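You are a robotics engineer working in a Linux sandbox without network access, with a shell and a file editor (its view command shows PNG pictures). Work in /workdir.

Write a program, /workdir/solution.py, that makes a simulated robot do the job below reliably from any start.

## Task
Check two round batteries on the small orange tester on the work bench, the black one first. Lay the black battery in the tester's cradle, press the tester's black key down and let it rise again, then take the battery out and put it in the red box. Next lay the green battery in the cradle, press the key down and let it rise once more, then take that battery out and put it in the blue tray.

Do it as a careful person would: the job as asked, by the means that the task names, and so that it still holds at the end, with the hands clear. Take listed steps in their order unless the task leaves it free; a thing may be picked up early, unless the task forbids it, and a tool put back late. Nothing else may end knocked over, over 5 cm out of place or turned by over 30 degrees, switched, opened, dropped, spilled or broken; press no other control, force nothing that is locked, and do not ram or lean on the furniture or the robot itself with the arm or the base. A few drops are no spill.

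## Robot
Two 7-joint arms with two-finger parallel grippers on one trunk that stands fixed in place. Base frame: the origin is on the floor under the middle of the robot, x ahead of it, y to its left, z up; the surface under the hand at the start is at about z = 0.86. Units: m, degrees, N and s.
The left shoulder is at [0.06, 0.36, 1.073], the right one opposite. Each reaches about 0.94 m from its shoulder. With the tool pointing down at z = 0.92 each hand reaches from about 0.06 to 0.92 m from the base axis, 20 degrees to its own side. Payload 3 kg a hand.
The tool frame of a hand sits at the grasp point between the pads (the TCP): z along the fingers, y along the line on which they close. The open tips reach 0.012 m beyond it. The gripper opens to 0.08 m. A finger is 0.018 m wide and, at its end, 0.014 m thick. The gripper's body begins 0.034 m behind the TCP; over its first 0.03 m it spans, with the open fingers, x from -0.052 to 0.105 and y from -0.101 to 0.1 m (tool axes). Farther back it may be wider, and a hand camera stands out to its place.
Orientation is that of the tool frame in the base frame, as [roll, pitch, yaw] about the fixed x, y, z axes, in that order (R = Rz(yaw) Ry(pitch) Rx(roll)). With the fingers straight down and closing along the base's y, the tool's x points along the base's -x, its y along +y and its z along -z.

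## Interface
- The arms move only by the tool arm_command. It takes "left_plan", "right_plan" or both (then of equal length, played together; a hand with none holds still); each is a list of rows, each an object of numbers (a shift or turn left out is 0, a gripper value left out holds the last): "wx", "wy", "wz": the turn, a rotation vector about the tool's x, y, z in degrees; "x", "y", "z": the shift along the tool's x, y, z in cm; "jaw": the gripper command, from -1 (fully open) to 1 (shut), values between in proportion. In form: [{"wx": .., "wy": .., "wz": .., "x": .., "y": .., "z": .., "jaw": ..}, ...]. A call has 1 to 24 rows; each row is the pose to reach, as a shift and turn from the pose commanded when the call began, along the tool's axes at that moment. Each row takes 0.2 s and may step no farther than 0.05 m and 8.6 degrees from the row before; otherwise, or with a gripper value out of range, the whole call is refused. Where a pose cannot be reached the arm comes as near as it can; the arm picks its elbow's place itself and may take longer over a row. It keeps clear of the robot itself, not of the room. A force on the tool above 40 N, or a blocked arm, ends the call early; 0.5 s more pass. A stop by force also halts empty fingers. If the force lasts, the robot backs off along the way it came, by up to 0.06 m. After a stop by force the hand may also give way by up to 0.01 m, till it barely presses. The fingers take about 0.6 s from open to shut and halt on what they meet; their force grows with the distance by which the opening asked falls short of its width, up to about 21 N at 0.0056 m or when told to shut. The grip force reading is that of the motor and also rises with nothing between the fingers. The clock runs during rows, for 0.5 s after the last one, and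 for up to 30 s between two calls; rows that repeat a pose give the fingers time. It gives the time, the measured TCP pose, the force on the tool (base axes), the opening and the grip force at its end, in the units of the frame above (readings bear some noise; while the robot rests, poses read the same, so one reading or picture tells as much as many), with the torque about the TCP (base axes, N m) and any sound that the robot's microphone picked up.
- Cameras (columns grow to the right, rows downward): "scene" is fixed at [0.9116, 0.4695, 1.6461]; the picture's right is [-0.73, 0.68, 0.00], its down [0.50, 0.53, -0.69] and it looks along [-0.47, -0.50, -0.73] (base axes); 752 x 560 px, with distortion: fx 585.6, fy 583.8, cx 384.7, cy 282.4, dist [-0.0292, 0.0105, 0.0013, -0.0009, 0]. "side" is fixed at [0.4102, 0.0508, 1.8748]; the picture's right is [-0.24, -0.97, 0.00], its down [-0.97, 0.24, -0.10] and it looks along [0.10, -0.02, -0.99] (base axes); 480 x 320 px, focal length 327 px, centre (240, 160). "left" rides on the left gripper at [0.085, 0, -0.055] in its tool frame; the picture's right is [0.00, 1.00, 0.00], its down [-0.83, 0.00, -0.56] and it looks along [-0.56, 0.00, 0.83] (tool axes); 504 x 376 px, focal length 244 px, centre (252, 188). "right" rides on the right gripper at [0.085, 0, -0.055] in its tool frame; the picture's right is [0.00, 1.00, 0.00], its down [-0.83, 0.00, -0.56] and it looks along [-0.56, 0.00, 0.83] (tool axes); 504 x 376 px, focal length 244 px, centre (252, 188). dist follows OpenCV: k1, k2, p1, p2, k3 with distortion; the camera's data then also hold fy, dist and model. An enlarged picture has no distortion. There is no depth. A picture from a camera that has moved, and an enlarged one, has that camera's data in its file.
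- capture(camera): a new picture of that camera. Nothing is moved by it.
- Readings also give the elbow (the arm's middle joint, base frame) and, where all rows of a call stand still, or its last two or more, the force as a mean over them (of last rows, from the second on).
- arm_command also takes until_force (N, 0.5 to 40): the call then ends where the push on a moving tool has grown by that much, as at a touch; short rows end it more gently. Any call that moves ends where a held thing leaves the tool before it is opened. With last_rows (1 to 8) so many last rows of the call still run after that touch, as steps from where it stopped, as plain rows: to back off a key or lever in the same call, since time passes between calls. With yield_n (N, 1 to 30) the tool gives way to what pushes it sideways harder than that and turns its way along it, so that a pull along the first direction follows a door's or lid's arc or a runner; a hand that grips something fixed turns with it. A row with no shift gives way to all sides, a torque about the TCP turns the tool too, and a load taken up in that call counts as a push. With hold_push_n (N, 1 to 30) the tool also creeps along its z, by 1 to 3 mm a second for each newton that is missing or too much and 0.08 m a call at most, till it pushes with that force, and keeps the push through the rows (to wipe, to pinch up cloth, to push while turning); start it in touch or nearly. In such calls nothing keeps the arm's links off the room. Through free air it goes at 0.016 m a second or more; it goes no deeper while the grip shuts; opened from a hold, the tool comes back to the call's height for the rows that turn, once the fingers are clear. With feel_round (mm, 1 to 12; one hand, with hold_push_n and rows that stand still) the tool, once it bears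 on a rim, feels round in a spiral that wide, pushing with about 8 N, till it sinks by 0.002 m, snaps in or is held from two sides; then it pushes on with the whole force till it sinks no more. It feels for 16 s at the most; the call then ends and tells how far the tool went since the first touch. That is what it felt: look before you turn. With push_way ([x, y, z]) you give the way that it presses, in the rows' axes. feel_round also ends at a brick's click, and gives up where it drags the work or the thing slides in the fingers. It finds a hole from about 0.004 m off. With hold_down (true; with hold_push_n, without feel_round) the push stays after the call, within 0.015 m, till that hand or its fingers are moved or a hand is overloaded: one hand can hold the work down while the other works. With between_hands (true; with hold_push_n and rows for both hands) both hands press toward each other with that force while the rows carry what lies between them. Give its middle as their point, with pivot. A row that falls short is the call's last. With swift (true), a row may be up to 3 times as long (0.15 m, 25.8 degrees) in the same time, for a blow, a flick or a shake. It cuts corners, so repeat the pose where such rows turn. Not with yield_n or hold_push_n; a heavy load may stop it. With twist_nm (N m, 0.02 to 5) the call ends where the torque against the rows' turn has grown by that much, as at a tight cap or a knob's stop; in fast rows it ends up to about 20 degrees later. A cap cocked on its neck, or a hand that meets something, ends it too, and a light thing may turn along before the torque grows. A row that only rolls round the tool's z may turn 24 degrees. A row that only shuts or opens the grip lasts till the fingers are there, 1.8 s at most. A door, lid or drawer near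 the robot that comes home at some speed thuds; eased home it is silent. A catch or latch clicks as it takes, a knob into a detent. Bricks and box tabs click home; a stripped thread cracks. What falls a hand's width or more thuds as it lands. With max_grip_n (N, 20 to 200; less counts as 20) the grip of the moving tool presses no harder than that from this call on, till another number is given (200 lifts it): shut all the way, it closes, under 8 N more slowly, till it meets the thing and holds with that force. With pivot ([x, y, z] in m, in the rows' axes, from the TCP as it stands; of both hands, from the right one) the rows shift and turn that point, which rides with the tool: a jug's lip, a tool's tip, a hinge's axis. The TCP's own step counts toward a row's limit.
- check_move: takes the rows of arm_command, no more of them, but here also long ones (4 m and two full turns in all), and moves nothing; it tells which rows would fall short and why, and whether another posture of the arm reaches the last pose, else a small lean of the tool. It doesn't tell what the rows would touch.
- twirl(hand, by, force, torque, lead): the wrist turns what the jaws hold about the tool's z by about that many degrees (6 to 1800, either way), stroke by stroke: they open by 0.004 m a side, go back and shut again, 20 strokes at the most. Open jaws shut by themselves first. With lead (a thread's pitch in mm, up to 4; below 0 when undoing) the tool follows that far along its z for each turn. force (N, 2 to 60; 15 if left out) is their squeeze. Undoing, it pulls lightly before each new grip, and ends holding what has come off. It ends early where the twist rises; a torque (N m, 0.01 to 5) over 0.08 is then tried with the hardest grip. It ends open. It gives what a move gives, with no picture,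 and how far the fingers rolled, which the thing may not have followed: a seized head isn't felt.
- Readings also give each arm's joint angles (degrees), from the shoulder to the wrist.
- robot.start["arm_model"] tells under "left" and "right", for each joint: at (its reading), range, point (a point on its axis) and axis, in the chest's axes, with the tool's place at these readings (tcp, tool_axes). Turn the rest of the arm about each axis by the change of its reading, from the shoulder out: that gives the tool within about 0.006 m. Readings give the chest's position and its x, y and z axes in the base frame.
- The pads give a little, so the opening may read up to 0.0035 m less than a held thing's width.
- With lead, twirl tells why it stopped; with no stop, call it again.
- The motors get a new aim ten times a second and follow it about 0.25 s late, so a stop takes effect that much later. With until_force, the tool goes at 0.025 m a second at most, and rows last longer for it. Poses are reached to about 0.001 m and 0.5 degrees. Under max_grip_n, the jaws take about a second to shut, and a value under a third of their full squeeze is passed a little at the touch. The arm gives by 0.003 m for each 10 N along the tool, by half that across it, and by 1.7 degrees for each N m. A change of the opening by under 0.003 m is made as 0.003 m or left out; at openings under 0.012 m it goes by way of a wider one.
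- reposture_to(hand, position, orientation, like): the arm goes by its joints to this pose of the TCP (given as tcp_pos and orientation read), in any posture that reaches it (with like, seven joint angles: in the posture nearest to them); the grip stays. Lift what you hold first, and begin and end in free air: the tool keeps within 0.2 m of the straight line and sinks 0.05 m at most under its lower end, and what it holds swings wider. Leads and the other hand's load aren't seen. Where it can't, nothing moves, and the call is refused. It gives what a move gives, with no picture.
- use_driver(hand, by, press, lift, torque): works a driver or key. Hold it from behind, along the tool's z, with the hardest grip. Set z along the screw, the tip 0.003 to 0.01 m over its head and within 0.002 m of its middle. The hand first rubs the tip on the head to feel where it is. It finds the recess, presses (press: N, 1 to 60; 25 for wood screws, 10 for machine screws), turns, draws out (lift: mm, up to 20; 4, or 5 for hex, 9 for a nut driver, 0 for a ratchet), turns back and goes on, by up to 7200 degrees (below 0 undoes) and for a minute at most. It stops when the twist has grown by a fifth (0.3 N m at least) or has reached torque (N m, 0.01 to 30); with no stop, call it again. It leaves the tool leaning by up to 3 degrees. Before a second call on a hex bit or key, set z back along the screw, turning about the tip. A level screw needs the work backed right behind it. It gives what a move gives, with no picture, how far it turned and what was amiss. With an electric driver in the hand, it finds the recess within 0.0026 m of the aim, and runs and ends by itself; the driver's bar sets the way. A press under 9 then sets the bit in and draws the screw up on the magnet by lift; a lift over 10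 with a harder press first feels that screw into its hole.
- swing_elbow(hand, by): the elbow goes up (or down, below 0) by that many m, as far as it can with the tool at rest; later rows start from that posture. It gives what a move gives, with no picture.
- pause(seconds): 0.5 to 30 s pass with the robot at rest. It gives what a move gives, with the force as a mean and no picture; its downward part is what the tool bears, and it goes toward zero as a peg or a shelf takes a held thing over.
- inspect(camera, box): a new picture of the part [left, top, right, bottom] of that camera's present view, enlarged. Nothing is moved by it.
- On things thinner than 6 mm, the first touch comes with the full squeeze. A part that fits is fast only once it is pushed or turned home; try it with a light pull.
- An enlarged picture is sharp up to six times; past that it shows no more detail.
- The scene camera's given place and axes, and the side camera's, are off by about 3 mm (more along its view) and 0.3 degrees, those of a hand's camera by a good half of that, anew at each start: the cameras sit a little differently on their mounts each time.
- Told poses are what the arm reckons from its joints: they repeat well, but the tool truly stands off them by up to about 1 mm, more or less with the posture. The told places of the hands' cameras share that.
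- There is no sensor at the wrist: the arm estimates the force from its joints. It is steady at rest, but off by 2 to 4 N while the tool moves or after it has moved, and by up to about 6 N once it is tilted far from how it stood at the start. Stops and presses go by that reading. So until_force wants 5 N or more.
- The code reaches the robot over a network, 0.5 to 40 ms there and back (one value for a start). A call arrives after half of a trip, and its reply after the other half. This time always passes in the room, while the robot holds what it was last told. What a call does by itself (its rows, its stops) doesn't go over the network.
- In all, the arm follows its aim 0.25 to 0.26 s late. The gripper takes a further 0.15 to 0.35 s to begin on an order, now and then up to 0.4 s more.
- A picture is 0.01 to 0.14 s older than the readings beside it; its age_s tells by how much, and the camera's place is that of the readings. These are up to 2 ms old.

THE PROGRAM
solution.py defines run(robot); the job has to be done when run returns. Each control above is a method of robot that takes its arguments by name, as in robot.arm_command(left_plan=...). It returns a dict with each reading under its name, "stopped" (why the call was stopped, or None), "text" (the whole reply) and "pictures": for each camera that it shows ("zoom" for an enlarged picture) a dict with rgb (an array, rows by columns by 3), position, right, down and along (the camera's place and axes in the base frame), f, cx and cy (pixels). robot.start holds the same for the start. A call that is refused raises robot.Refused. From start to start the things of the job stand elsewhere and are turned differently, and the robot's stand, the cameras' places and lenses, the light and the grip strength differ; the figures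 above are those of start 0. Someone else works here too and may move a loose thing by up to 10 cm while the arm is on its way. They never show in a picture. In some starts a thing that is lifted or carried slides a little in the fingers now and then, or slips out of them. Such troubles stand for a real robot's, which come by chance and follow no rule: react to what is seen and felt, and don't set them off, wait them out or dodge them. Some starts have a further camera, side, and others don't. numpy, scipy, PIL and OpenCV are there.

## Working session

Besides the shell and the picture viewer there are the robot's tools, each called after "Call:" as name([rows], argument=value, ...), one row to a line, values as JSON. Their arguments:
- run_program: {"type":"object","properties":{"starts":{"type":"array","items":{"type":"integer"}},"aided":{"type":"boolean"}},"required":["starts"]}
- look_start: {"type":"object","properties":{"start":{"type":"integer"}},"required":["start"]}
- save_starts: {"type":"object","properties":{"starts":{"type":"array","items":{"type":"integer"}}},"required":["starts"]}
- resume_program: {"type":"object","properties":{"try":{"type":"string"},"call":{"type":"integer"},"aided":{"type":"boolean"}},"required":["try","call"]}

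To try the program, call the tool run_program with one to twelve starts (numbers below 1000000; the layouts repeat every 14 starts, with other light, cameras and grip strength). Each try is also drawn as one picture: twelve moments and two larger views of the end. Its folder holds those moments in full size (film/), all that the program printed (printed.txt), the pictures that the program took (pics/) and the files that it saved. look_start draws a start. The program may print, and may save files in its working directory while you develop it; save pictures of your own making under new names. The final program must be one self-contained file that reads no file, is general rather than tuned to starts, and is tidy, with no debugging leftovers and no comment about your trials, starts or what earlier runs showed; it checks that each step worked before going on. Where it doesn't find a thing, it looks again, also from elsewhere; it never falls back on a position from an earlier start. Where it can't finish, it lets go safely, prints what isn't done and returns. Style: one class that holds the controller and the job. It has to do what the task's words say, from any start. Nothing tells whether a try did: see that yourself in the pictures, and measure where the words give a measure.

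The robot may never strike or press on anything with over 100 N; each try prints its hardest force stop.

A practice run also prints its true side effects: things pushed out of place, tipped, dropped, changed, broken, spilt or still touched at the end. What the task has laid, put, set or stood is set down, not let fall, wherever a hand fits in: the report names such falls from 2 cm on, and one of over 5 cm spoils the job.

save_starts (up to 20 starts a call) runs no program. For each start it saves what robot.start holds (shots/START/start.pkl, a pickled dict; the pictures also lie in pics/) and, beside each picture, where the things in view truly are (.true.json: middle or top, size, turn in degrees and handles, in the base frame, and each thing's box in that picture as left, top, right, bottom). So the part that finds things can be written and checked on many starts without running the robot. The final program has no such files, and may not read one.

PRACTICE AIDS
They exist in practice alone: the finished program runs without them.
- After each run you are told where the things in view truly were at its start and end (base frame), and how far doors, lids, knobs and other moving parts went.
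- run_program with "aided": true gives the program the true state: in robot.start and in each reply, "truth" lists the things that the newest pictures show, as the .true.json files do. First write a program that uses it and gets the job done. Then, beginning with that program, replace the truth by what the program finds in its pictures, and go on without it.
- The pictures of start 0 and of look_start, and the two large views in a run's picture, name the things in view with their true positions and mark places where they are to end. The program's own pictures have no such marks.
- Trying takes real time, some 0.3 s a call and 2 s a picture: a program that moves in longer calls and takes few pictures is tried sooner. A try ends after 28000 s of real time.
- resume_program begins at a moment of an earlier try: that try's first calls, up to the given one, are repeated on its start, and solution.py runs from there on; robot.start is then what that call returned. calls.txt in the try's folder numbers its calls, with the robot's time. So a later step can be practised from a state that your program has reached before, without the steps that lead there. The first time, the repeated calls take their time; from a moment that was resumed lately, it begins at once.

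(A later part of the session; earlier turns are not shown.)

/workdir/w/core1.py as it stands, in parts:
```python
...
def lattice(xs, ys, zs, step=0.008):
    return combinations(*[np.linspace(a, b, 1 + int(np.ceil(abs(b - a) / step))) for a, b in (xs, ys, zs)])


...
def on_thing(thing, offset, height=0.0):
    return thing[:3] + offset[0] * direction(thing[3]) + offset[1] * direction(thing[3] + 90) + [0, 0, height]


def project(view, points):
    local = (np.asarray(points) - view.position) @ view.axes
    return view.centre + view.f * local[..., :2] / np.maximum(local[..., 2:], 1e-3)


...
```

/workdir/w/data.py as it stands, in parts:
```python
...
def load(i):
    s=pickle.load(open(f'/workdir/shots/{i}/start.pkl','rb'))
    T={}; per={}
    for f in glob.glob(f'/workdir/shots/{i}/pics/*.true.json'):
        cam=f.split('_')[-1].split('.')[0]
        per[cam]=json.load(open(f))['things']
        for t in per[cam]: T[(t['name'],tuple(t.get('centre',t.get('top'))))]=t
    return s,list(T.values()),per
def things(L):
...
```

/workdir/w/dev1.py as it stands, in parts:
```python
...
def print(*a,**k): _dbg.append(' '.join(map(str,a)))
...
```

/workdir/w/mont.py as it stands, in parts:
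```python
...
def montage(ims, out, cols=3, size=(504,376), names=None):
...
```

```bash
cd /workdir && ls runs/011_start9 runs/011_start9/film | head -40; grep -h "gripped" runs/01[01]_start*/dbg.txt | awk '{print}' | grep -E "in hand mm \[[^]]* 1[0-9]\.?[0-9]? ?\]" | sed -E 's/.*(pose \[[^]]*\]).*(gap.*)/\1 \2/' | head -40; grep -n -B1 -A6 "setback" runs/011_start18/dbg.txt | cut -c1-250 | head -30; sed -n 62,76p runs/011_start9/calls.txt
```

```text
runs/011_start9:
calls.txt
dbg.txt
film
film.png
log.pkl
pics
printed.txt
solution.py

runs/011_start9/film:
00_0s.png
01_12s.png
02_35s.png
03_56s.png
04_73s.png
05_97s.png
06_122s.png
07_144s.png
08_169s.png
09_199s.png
10_234s.png
11_271s.png
pose [0.7641, 0.0588, 0.9003, -8.0, 0.0, 0.0] gap 0.0125 F [-1.4, -0.1, 3.6] t 84.8
pose [0.7678, 0.0576, 0.9009, -8.0, 3.9, 0.0] gap 0.0125 F [-1.3, 0.5, 6.6] t 164.0
pose [0.7679, 0.0072, 0.9012, -8.0, 4.3, -0.0] gap 0.0122 F [-1.0, 1.6, 3.9] t 130.3
pose [0.7674, 0.0066, 0.9012, -8.0, 4.1, 0.0] gap 0.0122 F [-1.5, 1.8, 4.6] t 202.5
pose [0.7654, -0.0406, 0.9002, -8.1, 0.0, 0.1] gap 0.0122 F [1.7, 0.3, 6.5] t 84.1
pose [0.7648, -0.0442, 0.9001, -8.1, 0.2, -0.0] gap 0.0122 F [1.5, -0.2, 5.1] t 160.8
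pose [0.7677, 0.0068, 0.9013, -8.0073, 4.2, -0.0997] gap 0.0122 F [0.8, 0.5, 4.5] t 94.5
pose [0.7689, 0.0081, 0.9015, -8.0, 7.9, 0.0] gap 0.0122 F [-0.7, 1.2, 6.3] t 169.0
pose [0.7697, 0.0073, 0.9018, -8.1, 8.1, -0.0] gap 0.0124 F [-1.7, -1.2, 7.2] t 101.2
pose [0.7685, 0.008, 0.9008, -8.1, 3.9, 0.0] gap 0.0124 F [-0.8, -1.3, 2.9] t 186.4
pose [0.7677, 0.0076, 0.9, -8.007, 4.0, -0.0998] gap 0.012 F [-1.2, 0.4, 3.9] t 107.1
pose [0.7661, 0.0073, 0.9, -8.1066, 3.8, -0.0998] gap 0.012 F [-3.4, 0.9, 11.3] t 180.3
pose [0.8184, 0.0565, 0.9015, -7.9, 12.1, 0.0] gap 0.012 F [-0.5, -2.4, 4.3] t 85.3
pose [0.8176, 0.0542, 0.9027, -8.1281, 16.3, -0.096] gap 0.012 F [2.0, -4.3, 5.3] t 151.4
pose [0.771, 0.0079, 0.9022, -7.7863, 7.9, 0.0991] gap 0.0121 F [-0.8, -0.5, 4.1] t 104.2
pose [0.7684, 0.0074, 0.901, -8.1073, 4.2, -0.0997] gap 0.0121 F [-1.0, 0.4, 4.4] t 183.7
pose [0.7681, 0.007, 0.9006, -7.9068, 3.9, -0.0998] gap 0.0122 F [-0.9, 0.0, 4.4] t 108.4
pose [0.7676, 0.0072, 0.9006, -8.207, 4.0, -0.0998] gap 0.0122 F [-1.0, 0.9, 5.5] t 191.1
pose [0.7658, -0.042, 0.9004, -7.9, 0.1, 0.0] gap 0.0121 F [-1.5, -1.1, 6.0] t 112.9
pose [0.7663, -0.0413, 0.9005, -7.9, 0.2, 0.0] gap 0.0121 F [-1.3, -2.0, 5.2] t 191.6
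pose [0.7655, -0.0418, 0.9, -8.1, -0.0, 0.0] gap 0.0122 F [-1.1, -0.8, 3.9] t 100.8
pose [0.7645, -0.0417, 0.9007, -8.007, -4.0, 0.0998] gap 0.0122 F [-3.0, -0.8, 5.9] t 179.2
pose [0.7652, 0.0582, 0.8998, -8.2, -0.0, 0.1] gap 0.0123 F [0.6, -0.9, 3.7] t 87.4
pose [0.7658, 0.0578, 0.9005, -8.0932, 3.9, 0.0998] gap 0.0123 F [-3.4, 1.8, 6.5] t 163.4
pose [0.7676, 0.0079, 0.9013, -8.0, 4.2, 0.0] gap 0.0124 F [2.0, 1.0, 5.2] t 136.5
pose [0.7667, 0.0068, 0.9005, -8.3, 3.7, 0.0] gap 0.0124 F [-2.1, 2.7, 4.9] t 211.6
pose [0.7659, -0.0419, 0.9007, -8.1998, 0.1, 0.1] gap 0.0122 F [0.7, -2.4, 4.2] t 92.6
pose [0.7656, -0.0422, 0.9005, -8.2, 0.1, 0.0] gap 0.0122 F [0.0, -3.0, 6.7] t 165.9
pose [0.7669, 0.0083, 0.9009, -8.1, 4.2, -0.0] gap 0.0122 F [-0.3, -0.9, 3.0] t 105.3
pose [0.769, 0.0061, 0.9018, -8.1141, 8.1, -0.099] gap 0.0122 F [0.3, -1.0, 3.8] t 181.1
pose [0.7692, 0.0077, 0.9018, -8.0, 8.3, -0.0] gap 0.0122 F [-3.3, -0.5, 5.8] t 103.0
pose [0.764, -0.0424, 0.9001, -8.1, 0.1, 0.0] gap 0.0123 F [0.7, -0.2, 2.9] t 82.5
pose [0.7653, -0.0422, 0.9, -7.9, 0.1, 0.0] gap 0.0123 F [-1.4, 1.1, 3.0] t 161.9
pose [0.7154, 0.0073, 0.9004, -8.2, 0.1, 0.0] gap 0.0119 F [0.1, 0.3, 4.6] t 89.0
pose [0.7121, 0.0074, 0.9013, -7.9068, -3.9, 0.0998] gap 0.0119 F [-1.8, -0.3, 5.4] t 162.5
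pose [0.7143, 0.0082, 0.8996, -7.9, 0.0, -0.0] gap 0.0122 F [1.0, 2.4, 3.1] t 99.2
pose [0.7125, 0.0077, 0.8997, -7.9, 0.0, -0.0] gap 0.0122 F [0.1, 1.6, 2.3] t 155.9
pose [0.7122, 0.0096, 0.901, -7.7, -3.6, 0.0] gap 0.0122 F [0.4, -1.2, 4.4] t 248.2
27-   lifted green left pose [0.4014, 0.0716, 0.9042, -239.9, 4.3, 0.0] in hand mm [ 2.8 -0.6  8. ] plan [3.1 0.  7.7] yaw 0 tilt 0 gap 0.0125 F [-0.8, 1.1, -2.4] t 147.0
28:setback: the left arm stopped: out of reach
29-Traceback (most recent call last):
30-  File "solution.py", line 427, in bring
31-    self.put(colour, self.pick(colour, goal))
32-    ~~~~~~~~^^^^^^^^^^^^^^^^^^^^^^^^^^^^^^^^^
33-  File "solution.py", line 393, in put
34-    self.hover(hand, pose + (0.035 if target == 'tester' else 0.05) * UP)
62 88.3 s arm_command
63 88.3 s inspect
64 90.6 s arm_command
65 90.7 s inspect
66 92.8 s arm_command
67 94.9 s arm_command
68 97.5 s arm_command
69 99.2 s arm_command
70 99.2 s inspect
71 100.0 s arm_command
72 101.5 s arm_command
73 106.8 s arm_command
74 106.8 s capture
75 106.9 s capture
76 110.7 s arm_command
```

View /workdir/runs/011_start18/film.png

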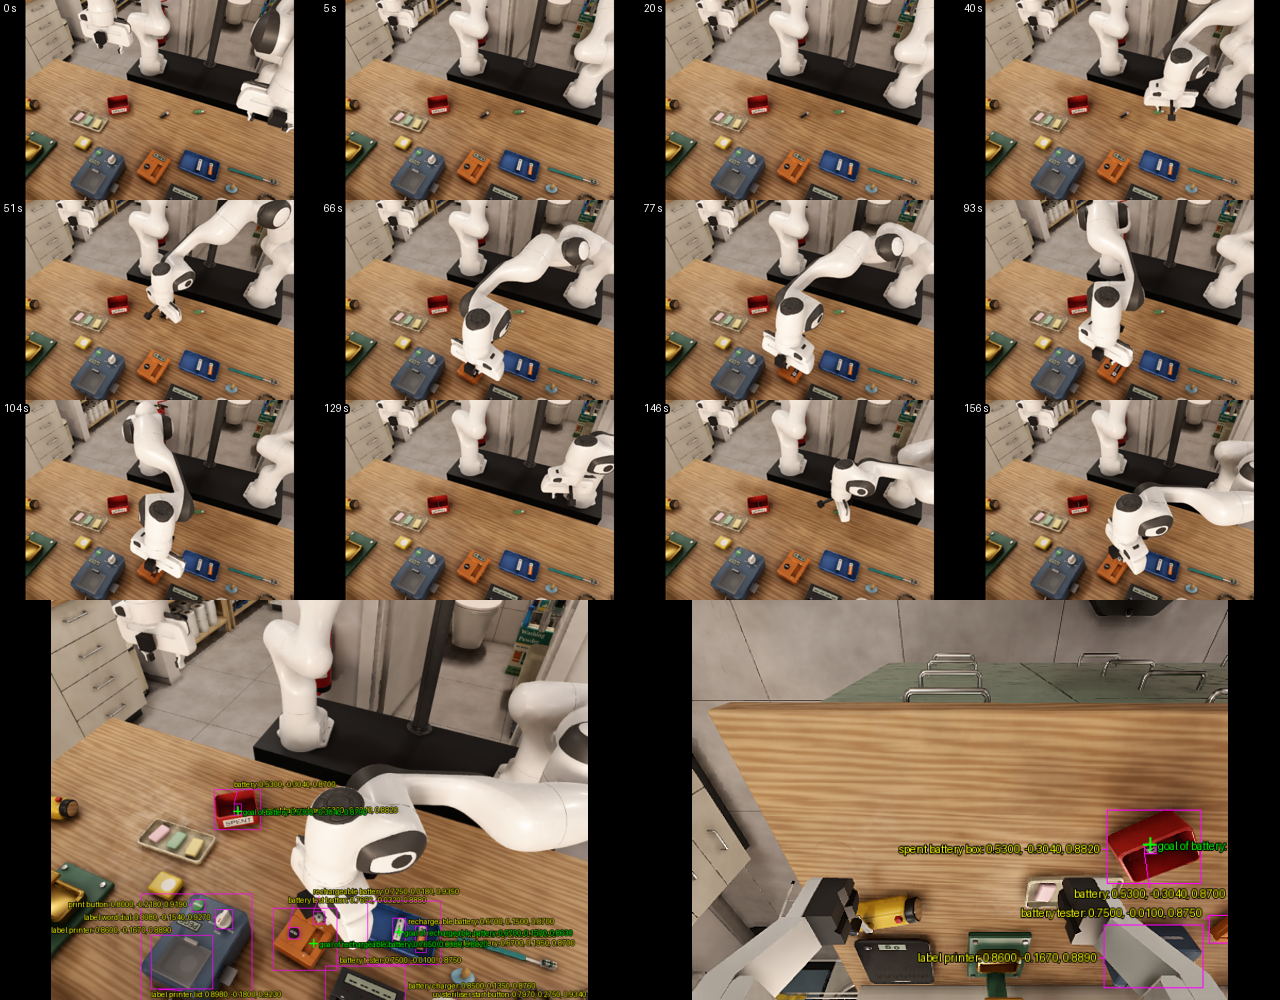

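```bash
cd /workdir && cat > solution.py <<'E'
import numpy as np
def run(robot):
    r=robot.start
    out=[]
    def show(tag,r):
        b=[t for t in r.get('truth',[]) if t['name'] in('battery','battery tester cradle')]
        out.append(f"{tag} {r['left_tcp_pos']} {r['left_orientation']} F {r['left_ft_force']} gap {r['left_finger_gap']} {r['left_finger_force']} {r['stopped']} {[(t.get('centre',t.get('top')),t['yaw'],t.get('tilt')) for t in b]}")
    try: show('start',r)
    except Exception as e: out.append(str(e))
    for i in range(10):
        r=robot.arm_command(left_plan=[dict(z=-0.1,jaw=1.0)])
        show(i,r)
    print('\n'.join(out))
E
```

```text
(no output)
```

Call:
resume_program(try="011_start9", call=70, aided=true)

```text
start 9: the program ran to its end; ended at 106 s after 10 calls; force stops 0; side effects: aa old is still touched; picture: runs/012_start9/film.png
truly, at the start (base frame, m): battery middle [0.43, -0.164, 0.867], turned 47.0 degrees; battery tester cradle top [0.715, 0.008, 0.882], turned -98.0 degrees; battery test button middle [0.715, -0.032, 0.888], slid to -0.0 (shut 0.0, open 0.003); spent battery box middle [0.584, -0.102, 0.882], turned -89.0 degrees; rechargeable battery middle [0.469, 0.25, 0.867], turned 47.0 degrees; battery tray top [0.62, 0.15, 0.863], turned -90.0 degrees; soap scrap middle [0.61, -0.34, 0.868], turned 98.0 degrees; uv steriliser start button middle [0.747, 0.275, 0.934], slid to -0.0 (shut 0.0, open 0.003); rechargeable battery middle [0.62, 0.195, 0.87], turned -174.0 degrees; print button middle [0.75, -0.218, 0.919], slid to -0.0 (shut 0.0, open 0.003); baby soother middle [0.66, 0.285, 0.878], turned 110.0 degrees; rechargeable battery middle [0.62, 0.15, 0.87], turned -177.0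 degrees; soap scrap middle [0.61, -0.39, 0.868], turned 90.0 degrees; battery tray middle [0.62, 0.15, 0.868], turned -90.0 degrees; label word dial middle [0.758, -0.154, 0.927], turned to -0.0 degrees (shut -60.0, open 60.0); toothbrush middle [0.58, 0.352, 0.867], turned 94.0 degrees
truly, at the end (base frame, m): battery middle [0.714, 0.008, 0.897], turned -8.0 degrees; battery tester cradle top [0.715, 0.008, 0.882], turned -98.0 degrees; battery test button middle [0.715, -0.032, 0.888], slid to -0.0 (shut 0.0, open 0.003); spent battery box middle [0.584, -0.102, 0.882], turned -89.0 degrees; rechargeable battery middle [0.469, 0.25, 0.867], turned 47.0 degrees; battery tray top [0.62, 0.15, 0.863], turned -90.0 degrees; battery tester middle [0.7, -0.01, 0.875], turned -98.0 degrees; battery charger middle [0.8, 0.135, 0.876], turned -90.0 degrees; label word dial middle [0.758, -0.154, 0.927], turned to -0.0 degrees (shut -60.0, open 60.0); rechargeable battery middle [0.62, 0.15, 0.87], turned -177.0 degrees; battery tray middle [0.62, 0.15, 0.868], turned -90.0 degrees; label printer middle [0.81, -0.167, 0.889], turned -90.0 degrees; rechargeable battery middle [0.62, 0.195, 0.87], turned -174.0 degrees; print button middle [0.75, -0.218, 0.919], slid to -0.0 (shut 0.0, open 0.003); label printer lid middle [0.848, -0.18, 0.923], turned to -0.0 degrees (shut 0.0, open 105.0); uv steriliser start button middle [0.747, 0.275, 0.934], slid to -0.0 (shut 0.0, open 0.003)
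truly, parts that move: battery test button slides from 0 (shut) to 3 (open) mm: -0 at the start, -0 to 3 on the way, -0 at the end; uv steriliser start button slides from 0 (shut) to 3 (open) mm: -0 at the start, -0 to -0 on the way, -0 at the end; print button slides from 0 (shut) to 3 (open) mm: -0 at the start, -0 to -0 on the way, -0 at the end; label word dial turns from -60 (shut) to 60 (open) degrees: -0 at the start, -0 to -0 on the way, -0 at the end; ultrasonic cleaner start button slides from 0 (shut) to 3 (open) mm: -0 at the start, -0 to -0 on the way, -0 at the end; uv steriliser lid turns from 0 (shut) to 105 (open) degrees: -0 at the start, -0 to -0 on the way, -0 at the end; bench inner right top drawer slides from 0 (shut) to 347 (open) mm: 0 at the start, 0 to 0 on the way, 0 at the end; label printer lid turns from 0 (shut) to 105 (open) degrees: -0 at the start, -0 to -0 on the way, -0 at the end
start [0.7146, 0.0079, 0.8996] [180.0, 0.0, 172.1] F [0.9, 2.5, 3.1] gap 0.0122 39.0 None [([0.715, 0.008, 0.889], -8.0, 0), ([0.715, 0.008, 0.882], -98.0, None)]
0 [0.7146, 0.0079, 0.8996] [180.0, 0.0, 172.1] F [0.9, 2.5, 2.0] gap 0.0122 38.8 None [([0.715, 0.008, 0.889], -8.0, 0), ([0.715, 0.008, 0.882], -98.0, None)]
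1 [0.7145, 0.0079, 0.8996] [180.0, 0.0, 172.1] F [0.3, 1.6, 2.1] gap 0.0122 38.7 None [([0.714, 0.008, 0.889], -8.0, 0), ([0.715, 0.008, 0.882], -98.0, None)]
2 [0.7142, 0.0083, 0.9002] [180.0, 0.0, 172.1] F [1.3, 1.3, -1.3] gap 0.0122 38.8 None [([0.714, 0.008, 0.89], -8.0, 0), ([0.715, 0.008, 0.882], -98.0, None)]
3 [0.7144, 0.0081, 0.9013] [180.0, 0.0, 172.1] F [1.1, 1.5, -1.9] gap 0.0122 39.1 None [([0.714, 0.008, 0.891], -8.0, 0), ([0.715, 0.008, 0.882], -98.0, None)]
4 [0.7142, 0.0082, 0.9023] [180.0, 0.0, 172.1] F [1.4, 0.6, -1.6] gap 0.0122 39.6 None [([0.714, 0.008, 0.892], -8.0, 0), ([0.715, 0.008, 0.882], -98.0, None)]
5 [0.7144, 0.0081, 0.9032] [180.0, 0.0, 172.1] F [1.7, 1.4, -1.7] gap 0.0122 39.0 None [([0.714, 0.008, 0.893], -8.0, 0), ([0.715, 0.008, 0.882], -98.0, None)]
6 [0.7144, 0.0081, 0.9044] [180.0, 0.0, 172.1] F [1.5, 1.1, -1.5] gap 0.0122 38.8 None [([0.714, 0.008, 0.894], -8.0, 0), ([0.715, 0.008, 0.882], -98.0, None)]
7 [0.7145, 0.0083, 0.9052] [180.0, 0.0, 172.1] F [1.5, 0.7, -1.1] gap 0.0122 39.1 None [([0.714, 0.008, 0.895], -8.0, 0), ([0.715, 0.008, 0.882], -98.0, None)]
8 [0.7143, 0.0082, 0.9062] [180.0, 0.0, 172.1] F [1.1, 0.4, -0.4] gap 0.0122 38.9 None [([0.714, 0.008, 0.896], -8.0, 0), ([0.715, 0.008, 0.882], -98.0, None)]
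9 [0.7145, 0.0081, 0.9072] [180.0, 0.0, 172.1] F [1.5, 0.4, 0.0] gap 0.0122 39.6 None [([0.714, 0.008, 0.897], -8.0, 0), ([0.715, 0.008, 0.882], -98.0, None)]
```

```bash
cd /workdir && cat > solution.py <<'E'
import numpy as np
def run(robot):
    r=robot.arm_command(left_plan=[dict(z=-1.2,jaw=1.0),dict(z=-2.1,jaw=1.0),dict(z=-3.0,jaw=1.0)])
    print(r['text'][:1500]); print(r.keys())
    print([(t.get('centre',t.get('top')),t['yaw'],t.get('tilt')) for t in r.get('truth',[]) if t['name'] in('battery','battery tester cradle')])
E
```

```text
(no output)
```

Call:
resume_program(try="011_start9", call=70, aided=true)

```text
start 9: the program ran to its end; ended at 100 s after 1 calls; force stops 1, the hardest at 40 N; side effects: aa old is still touched; picture: runs/013_start9/film.png
truly, at the start (base frame, m): battery middle [0.43, -0.164, 0.867], turned 47.0 degrees; battery tester cradle top [0.715, 0.008, 0.882], turned -98.0 degrees; battery test button middle [0.715, -0.032, 0.888], slid to -0.0 (shut 0.0, open 0.003); spent battery box middle [0.584, -0.102, 0.882], turned -89.0 degrees; rechargeable battery middle [0.469, 0.25, 0.867], turned 47.0 degrees; battery tray top [0.62, 0.15, 0.863], turned -90.0 degrees; soap scrap middle [0.61, -0.34, 0.868], turned 98.0 degrees; uv steriliser start button middle [0.747, 0.275, 0.934], slid to -0.0 (shut 0.0, open 0.003); rechargeable battery middle [0.62, 0.195, 0.87], turned -174.0 degrees; print button middle [0.75, -0.218, 0.919], slid to -0.0 (shut 0.0, open 0.003); baby soother middle [0.66, 0.285, 0.878], turned 110.0 degrees; rechargeable battery middle [0.62, 0.15, 0.87], turned -177.0 degrees; soap scrap middle [0.61, -0.39, 0.868], turned 90.0 degrees; battery tray middle [0.62, 0.15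, 0.868], turned -90.0 degrees; label word dial middle [0.758, -0.154, 0.927], turned to -0.0 degrees (shut -60.0, open 60.0); toothbrush middle [0.58, 0.352, 0.867], turned 94.0 degrees
truly, at the end (base frame, m): battery middle [0.714, 0.008, 0.889], turned -8.0 degrees; battery tester cradle top [0.715, 0.008, 0.882], turned -98.0 degrees; battery test button middle [0.715, -0.032, 0.888], slid to -0.0 (shut 0.0, open 0.003); spent battery box middle [0.584, -0.102, 0.882], turned -89.0 degrees; rechargeable battery middle [0.469, 0.25, 0.867], turned 47.0 degrees; battery tester middle [0.7, -0.01, 0.875], turned -98.0 degrees; battery charger middle [0.8, 0.135, 0.876], turned -90.0 degrees; label word dial middle [0.758, -0.154, 0.927], turned to -0.0 degrees (shut -60.0, open 60.0); battery tray middle [0.62, 0.15, 0.868], turned -90.0 degrees; label printer middle [0.81, -0.167, 0.889], turned -90.0 degrees; print button middle [0.75, -0.218, 0.919], slid to -0.0 (shut 0.0, open 0.003); label printer lid middle [0.848, -0.18, 0.923], turned to -0.0 degrees (shut 0.0, open 105.0); uv steriliser start button middle [0.747, 0.275, 0.934], slid to -0.0 (shut 0.0, open 0.003); label printer cord middle [0.962, -0.117, 0.874]; baby soother middle [0.66, 0.285, 0.878], turned 110.0 degrees; battery charger cord middle [0.953, 0.171, 0.873]
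truly, parts that move: battery test button slides from 0 (shut) to 3 (open) mm: -0 at the start, -0 to -0 on the way, -0 at the end; uv steriliser start button slides from 0 (shut) to 3 (open) mm: -0 at the start, -0 to -0 on the way, -0 at the end; print button slides from 0 (shut) to 3 (open) mm: -0 at the start, -0 to -0 on the way, -0 at the end; label word dial turns from -60 (shut) to 60 (open) degrees: -0 at the start, -0 to -0 on the way, -0 at the end; label printer lid turns from 0 (shut) to 105 (open) degrees: -0 at the start, -0 to -0 on the way, -0 at the end
time: 100.0
left_tcp_pos: [0.7144, 0.0079, 0.8998]
left_orientation: [-180.0, 0.0, 172.1]
left_ft_force: [1.3, 2.7, -0.3]
left_torque: [-0.35, 0.08, 0.04]
left_finger_gap: 0.0122
left_finger_force: 39.2
left_joint angles: [22.5, 46.0, 8.1, 75.4, -6.8, 59.1, 23.7]
left_elbow: [0.3179, 0.241, 1.2339]
right_tcp_pos: [0.3296, -0.6, 1.1201]
right_orientation: [-179.9, 0.1, -179.9]
right_ft_force: [0.4, -1.3, 0.7]
right_torque: [0.19, -0.01, -0.07]
right_finger_gap: 0.0795
right_finger_force: 0.0
right_joint angles: [-1.8, -43.1, -32.7, 144.2, -22.5, 75.1, -21.0]
right_elbow: [-0.107, -0.399, 1.3511]
left joints allow a turn about the tool's z of: [250.0, -110.0]
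chest position: [-0.0, -0.0001, 1.0729]
chest axes: [[1.0, 0.0, 0.0], [0.0, 1.0, 0.0], [0.0, 0.0, 1.0]]
stops so far: 1, the hardest at 40 N
stopped in row 2 (left hand): the force on the tool passed its limit at 40 N (the readings are from after the stop); the commanded pose is now the measured one
dict_keys(['stopped', 'text', 'time', 'left_tcp_pos', 'left_orientation', 'left_ft_force', 'left_torque', 'left_finger_gap', 'left_finger_force', 'left_joint angles', 'left_elbow', 'right_tcp_pos', 'right_orientation', 'right_ft_force', 'right_torque', 'right_finger_gap', 'right_finger_force', 'right_joint angles', 'right_elbow', "left joints allow a turn about the tool's z of", 'chest position', 'chest axes', 'stops so far', 'stopped in row 2 (left hand)', 'truth', 'pictures'])
[([0.714, 0.008, 0.889], -8.0, 0), ([0.715, 0.008, 0.882], -98.0, None)]
```

```bash
cd /workdir && cat > w/logs.py <<'E'
import pickle,glob,re,numpy as np,cv2
def runs(pat='01[01]'):
    return sorted(glob.glob(f'/workdir/runs/{pat}_start*'),key=lambda p:(int(p.split('start')[-1]),p))
def log(p): return pickle.load(open(p+'/log.pkl','rb'))
E
python - <<'E'
import sys; sys.path.insert(0,'w')
from logs import *; from data import *; from mont import montage
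for p in runs():
    L=log(p); i=int(p.split('start')[-1]); T=things(load(i)[1])
    last=[l for l in L if l['tag'].startswith('survey0')][-1]['truth']
    d={k:np.round(np.linalg.norm(np.array(last[n]['centre'])[:2]-T[k][0][:2]),3) for k,n in (('black','black'),('green','green'),('box','spent battery box')) if k in T}
    print(i,len(L),{k:float(v) for k,v in d.items()},end=' | ')
L=log(runs()[3]); print([l['tag'] for l in L])
S=[l for l in L if l['tag']=='survey0']
montage([l['pic']['rgb'][:,:,::-1].copy() for l in S],'w/a.png',cols=4,size=(420,313))
E
```

```text
0 54 {'black': 0.0, 'green': 0.0, 'box': 0.0} | 1 61 {'black': 0.0, 'green': 0.0, 'box': 0.0} | 2 54 {'black': 0.0, 'green': 0.0, 'box': 0.0} | 3 54 {'black': 0.0, 'green': 0.0, 'box': 0.0} | 4 54 {'black': 0.0, 'green': 0.0, 'box': 0.0} | 5 56 {'black': 0.0, 'green': 0.0, 'box': 0.0} | 6 54 {'black': 0.0, 'green': 0.0, 'box': 0.0} | 7 54 {'black': 0.0, 'green': 0.0, 'box': 0.0} | 8 58 {'black': 0.0, 'green': 0.0, 'box': 0.0} | 9 67 {'black': 0.0, 'green': 0.0, 'box': 0.0} | 10 54 {'black': 0.0, 'green': 0.0, 'box': 0.0} | 11 58 {'black': 0.0, 'green': 0.0, 'box': 0.0} | 12 61 {'black': 0.0, 'green': 0.0, 'box': 0.0} | 13 54 {'black': 0.0, 'green': 0.0, 'box': 0.0} | 14 54 {'black': 0.0, 'green': 0.0, 'box': 0.0} | 15 61 {'black': 0.0, 'green': 0.0, 'box': 0.0} | 16 54 {'black': 0.0, 'green': 0.0, 'box': 0.0} | 17 56 {'black': 0.0, 'green': 0.0, 'box': 0.0} | 18 36 {'black': 0.0, 'green': 0.0, 'box': 0.0} | ['calib', 'calib', 'survey0', 'survey0', 'survey0', 'survey0', 'survey0', 'survey0', 'survey0', 'survey0', 'survey0', 'survey0', 'battery_black', 'battery_black', 'gripped_black', 'held_black', 'goal_tester', 'goal_tester', 'low_black', 'battery_black', 'battery_black', 'goal_tester', 'goal_tester', 'key_before_black',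 'key_down_black', 'battery_black', 'battery_black', 'gripped_black', 'held_black', 'goal_box', 'low_black', 'battery_black', 'battery_black', 'battery_green', 'battery_green', 'gripped_green', 'held_green', 'goal_tester', 'goal_tester', 'low_green', 'battery_green', 'battery_green', 'goal_tester', 'goal_tester', 'key_before_green', 'key_down_green', 'battery_green', 'battery_green', 'gripped_green', 'held_green', 'goal_tray', 'low_green', 'battery_green', 'battery_green']
```

View /workdir/w/a.png

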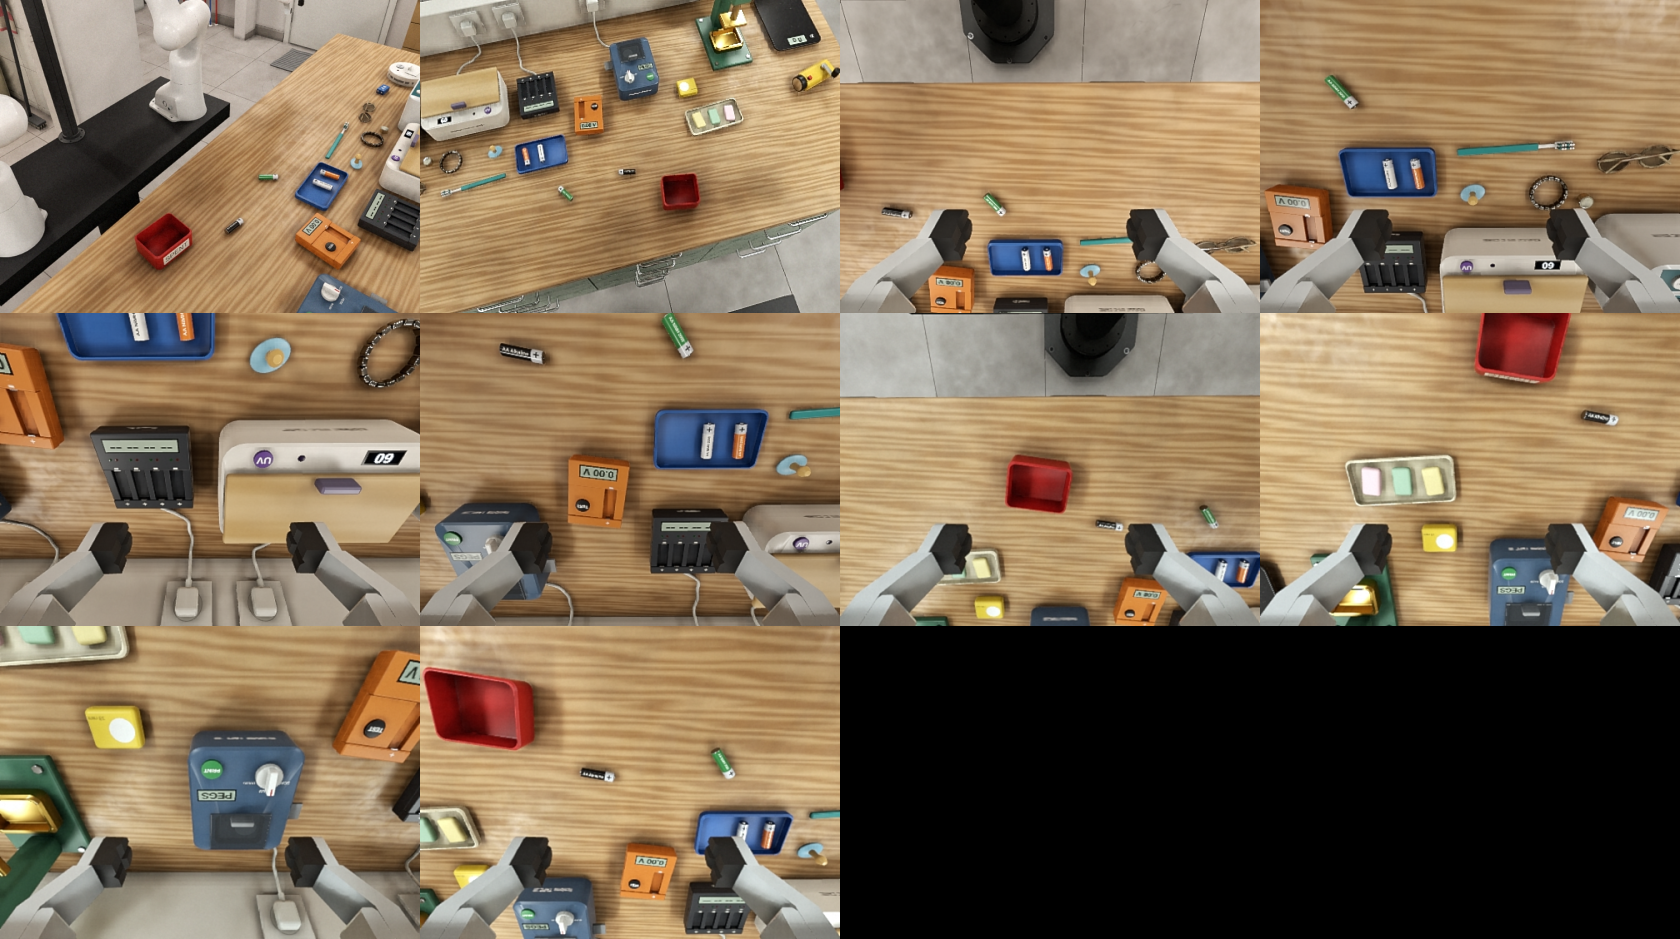

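```bash
cd /workdir && python - <<'E'
import sys; sys.path.insert(0,'w')
from logs import *; from mont import montage
L=log(runs()[3])
S=[l for l in L if l['tag']!='survey0'][:30]
montage([l['pic']['rgb'][:,:,::-1].copy() for l in S],'w/a.png',cols=6,size=(300,224),names=[l['tag'] for l in S])
print([l['pic']['rgb'].shape for l in S][:8], S[2]['pic'].keys())
E
```

```text
[(376, 504, 3), (376, 504, 3), (376, 504, 3), (376, 504, 3), (376, 504, 3), (376, 504, 3), (376, 504, 3), (376, 504, 3)] dict_keys(['position', 'right', 'down', 'along', 'f', 'cx', 'cy', 'age_s', 'rgb'])
```

View /workdir/w/a.png

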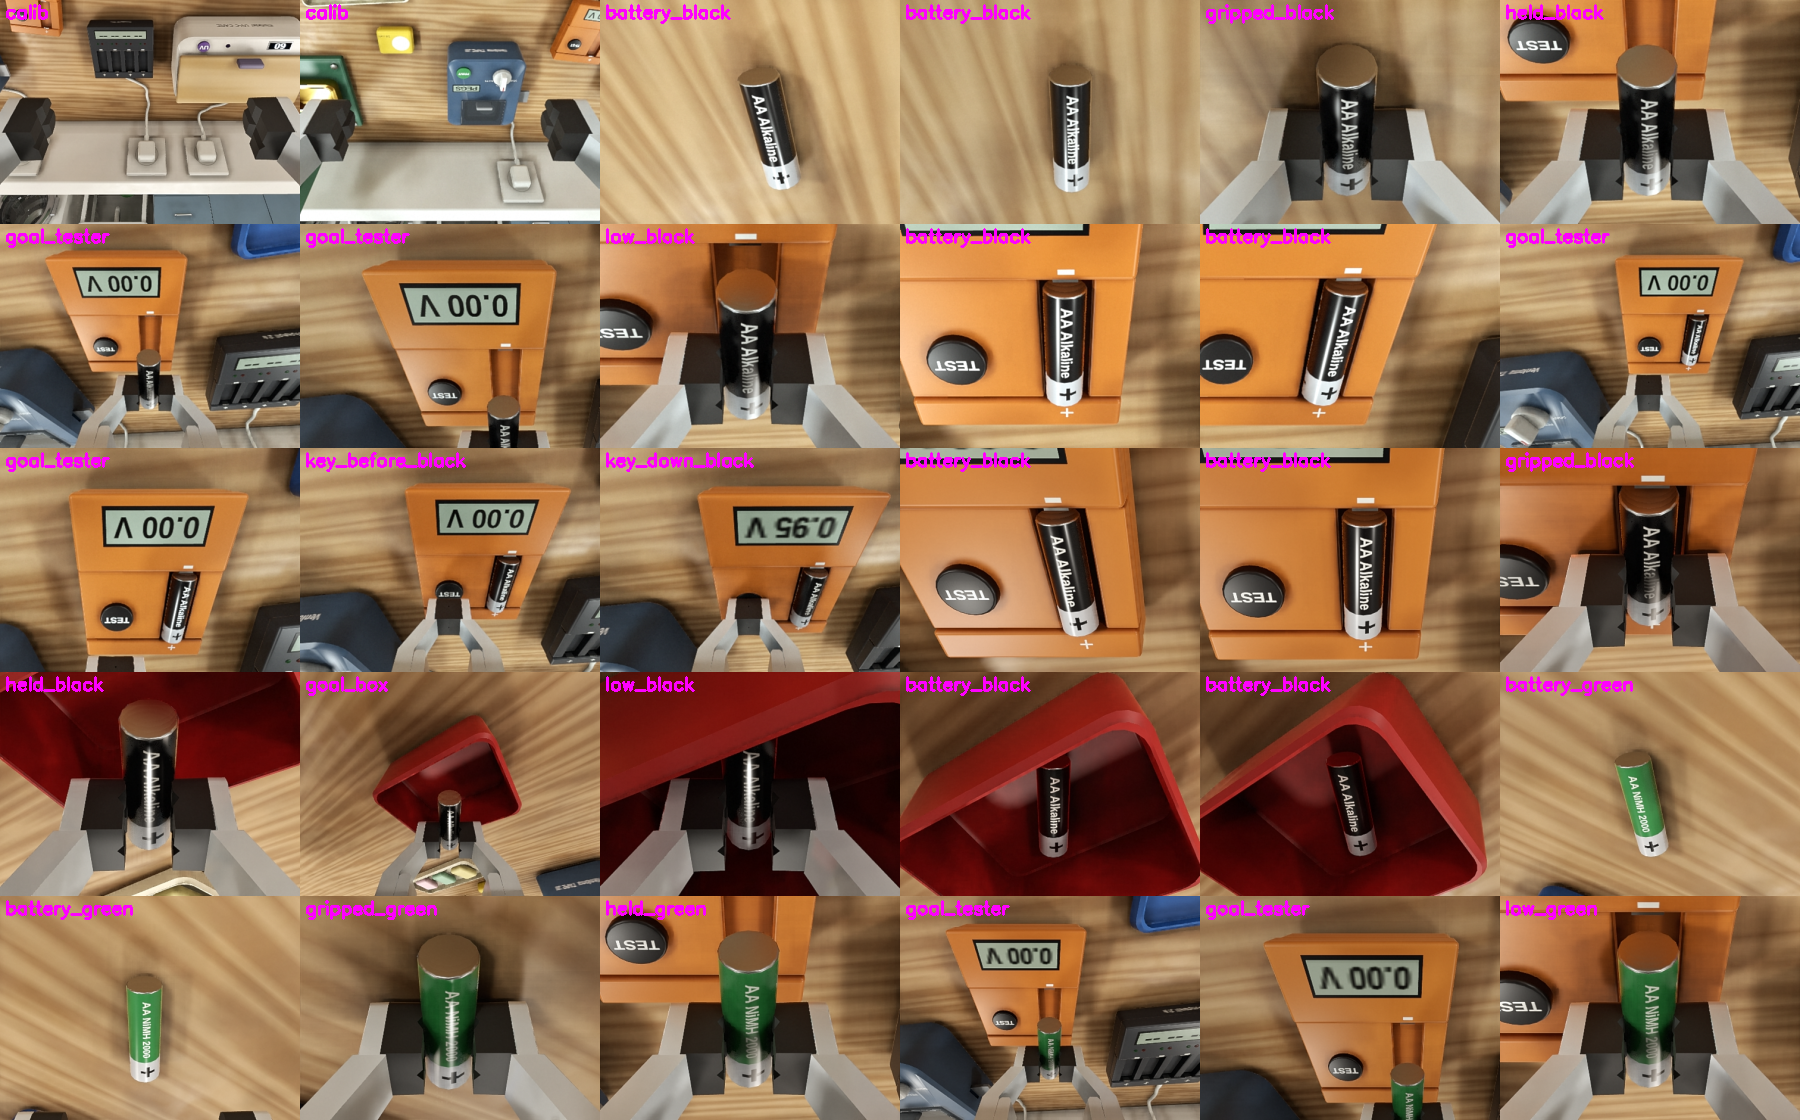

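```bash
cd /workdir && python - <<'E'
import sys; sys.path.insert(0,'w')
from logs import *; from mont import montage
C=[]
for p in runs():
    C+=[l for l in log(p) if l['tag']=='calib']
pickle.dump(C,open('w/calib.pkl','wb'))
print({(round(l['pic']['f'],1),round(l['pic']['cx'],1),round(l['pic']['cy'],1),l['gap']) for l in C})
ims=[cv2.resize(np.hstack([l['pic']['rgb'][130:330,:130,::-1],l['pic']['rgb'][130:330,-130:,::-1]]),None,fx=1.6,fy=1.6,interpolation=cv2.INTER_CUBIC) for l in C[::3][:12]]
montage(ims,'w/a.png',cols=4,size=(416,320))
E
```

```text
{(416.2, 252.0, 55.9, 0.0802), (416.2, 252.0, 55.9, 0.0799), (416.2, 252.0, 55.9, 0.08), (416.2, 252.0, 55.9, 0.0801)}
```

View /workdir/w/a.png

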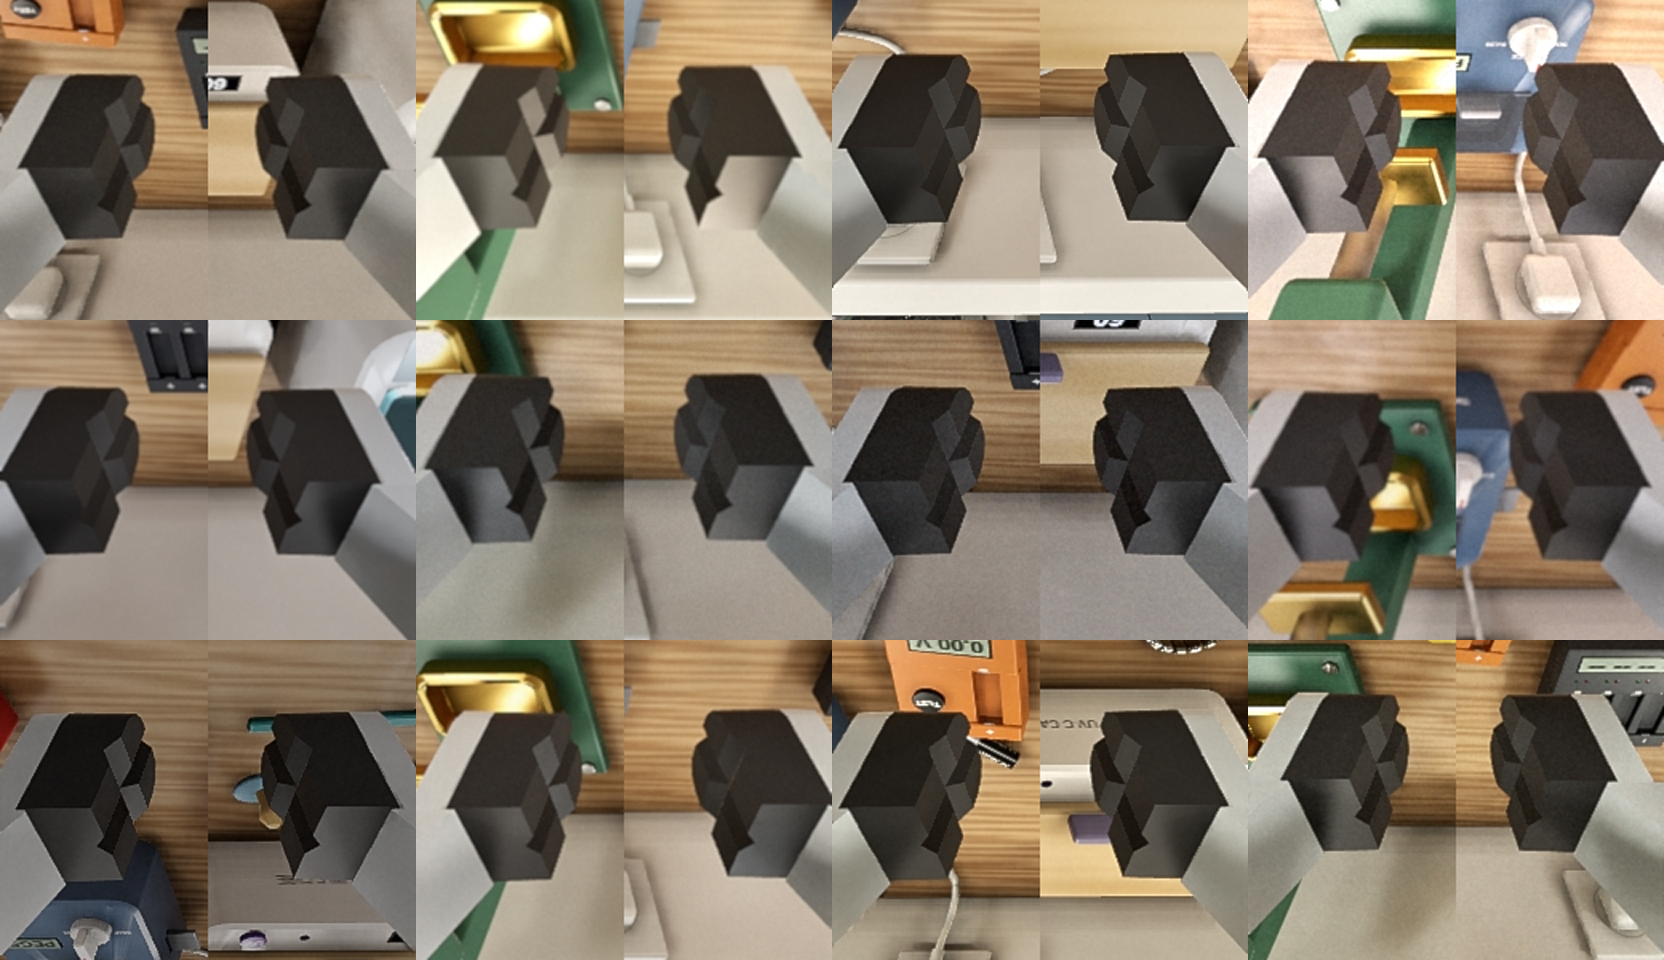

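```bash
cd /workdir && cat > w/col.py <<'E'
import sys; sys.path.insert(0,'/workdir/w')
from logs import *
exec(open('/workdir/w/core1.py').read())
import matplotlib
E
python -c "import matplotlib" ; cat > w/col.py <<'E'
import sys; sys.path.insert(0,'/workdir/w')
from logs import *
exec(open('/workdir/w/core1.py').read())
def V(l):
    p=l['pic']; return SimpleNamespace(position=np.array(p['position']),axes=np.c_[p['right'],p['down'],p['along']],f=p['f'],centre=np.array([p['cx'],p['cy']]),rgb=p['rgb'])
def samp(v,P):
    u=np.rint(project(v,P)).astype(int); ok=(u[:,0]>=0)&(u[:,0]<504)&(u[:,1]>=0)&(u[:,1]<230)
    return v.rgb[u[ok,1],u[ok,0]].astype(float)
out={}
for p in runs():
    L=log(p); T=[l for l in L if l['tag'].startswith('battery')][0]['things']
    for l in L:
        if l['tag']!='survey0' or not l['hand']: continue
        v=V(l)
        wood=samp(v,lattice((0.3,0.9),(-0.5,0.5),(0.86,0.86),0.01))
        if len(wood)<200: continue
        w=np.median(wood,0)
        def pts(t,xs,ys,z): return np.array([on_thing(t,(x,y),z) for x in xs for y in ys])
        for n,P in dict(wood=None,tester=pts(T['tester'],np.linspace(-.005,.035,5),[-.002,.003,.036],0.029),lcd=pts(T['tester'],np.linspace(-.04,-.028,5),np.linspace(-.02,.02,7),0.03),
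            box=pts(T['box'],np.linspace(-.04,.04,5),np.linspace(-.03,.03,5),0.045),tray=pts(T['tray'],np.linspace(.02,.06,5),np.linspace(-.03,.03,5),0.005),
            black=pts(T['black'],np.linspace(-.018,.005,8),[-.003,0,.003],0.004),green=pts(T['green'],np.linspace(-.018,.005,8),[-.003,0,.003],0.004),
            band=pts(T['black'],np.linspace(.017,.021,3),[-.003,0,.003],0.004)).items():
            s=wood if P is None else samp(v,P)
            if len(s)>=8: out.setdefault(n,[]).append((np.median(s,0),w))
for n,a in out.items():
    c=np.array([x[0] for x in a]); w=np.array([x[1] for x in a])
    lab=cv2.cvtColor((c[None]/255).astype(np.float32),cv2.COLOR_RGB2Lab)[0]
    b=c/w*np.array([175,135,90]); labb=cv2.cvtColor(np.clip(b[None]/255,0,1).astype(np.float32),cv2.COLOR_RGB2Lab)[0]
    q=lambda x:np.percentile(x,[0,5,50,95,100]).round().astype(int).tolist()
    print(n,len(a),'rgb',np.median(c,0),'raw L',q(lab[:,0]),'a',q(lab[:,1]),'b',q(lab[:,2]))
    print('      balanced L',q(labb[:,0]),'a',q(labb[:,1]),'b',q(labb[:,2]))
E
python w/col.py
```

```text
wood 152 rgb [171.  135.5  96. ] raw L [40, 47, 59, 70, 78] a [2, 4, 9, 13, 14] b [14, 19, 26, 32, 35]
      balanced L [59, 59, 59, 59, 59] a [9, 9, 9, 9, 9] b [30, 30, 30, 30, 30]
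box 53 rgb [105.  14.  12.] raw L [14, 15, 22, 27, 31] a [31, 32, 38, 43, 48] b [20, 21, 26, 31, 36]
      balanced L [14, 17, 22, 25, 26] a [32, 33, 38, 43, 45] b [20, 22, 27, 31, 35]
green 57 rgb [100.5 146.5  99. ] raw L [39, 42, 57, 73, 80] a [-39, -36, -25, -8, 2] b [11, 15, 21, 27, 29]
      balanced L [41, 45, 55, 68, 77] a [-44, -36, -24, -7, 5] b [18, 20, 24, 29, 33]
tray 61 rgb [ 53.5  90.  147. ] raw L [25, 29, 38, 53, 61] a [1, 3, 6, 10, 11] b [-47, -44, -35, -29, -27]
      balanced L [33, 34, 40, 48, 52] a [-3, -1, 3, 6, 7] b [-39, -37, -31, -23, -19]
black 59 rgb [99.5 91.  79.5] raw L [5, 15, 39, 63, 72] a [-2, -1, 2, 7, 11] b [-1, 0, 5, 19, 22]
      balanced L [6, 14, 38, 62, 74] a [-3, -1, 1, 8, 10] b [3, 5, 8, 22, 25]
band 57 rgb [198. 191. 186.] raw L [58, 61, 78, 94, 100] a [-3, -2, 2, 6, 7] b [-6, -2, 3, 10, 12]
      balanced L [55, 67, 76, 89, 100] a [-3, -2, 1, 4, 7] b [0, 3, 9, 15, 17]
tester 28 rgb [209.   133.5   68.75] raw L [51, 52, 63, 77, 78] a [16, 19, 24, 30, 30] b [31, 42, 46, 53, 57]
      balanced L [65, 66, 70, 74, 81] a [16, 19, 27, 31, 32] b [45, 46, 54, 61, 61]
lcd 41 rgb [168.  132.5  97. ] raw L [40, 43, 57, 71, 74] a [-12, -7, 5, 17, 23] b [4, 7, 30, 45, 48]
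      balanced L [43, 50, 62, 77, 83] a [-15, -10, 7, 16, 24] b [11, 13, 31, 51, 52]Traceback (most recent call last):
  File "<string>", line 1, in <module>
    import matplotlib
ModuleNotFoundError: No module named 'matplotlib'
```

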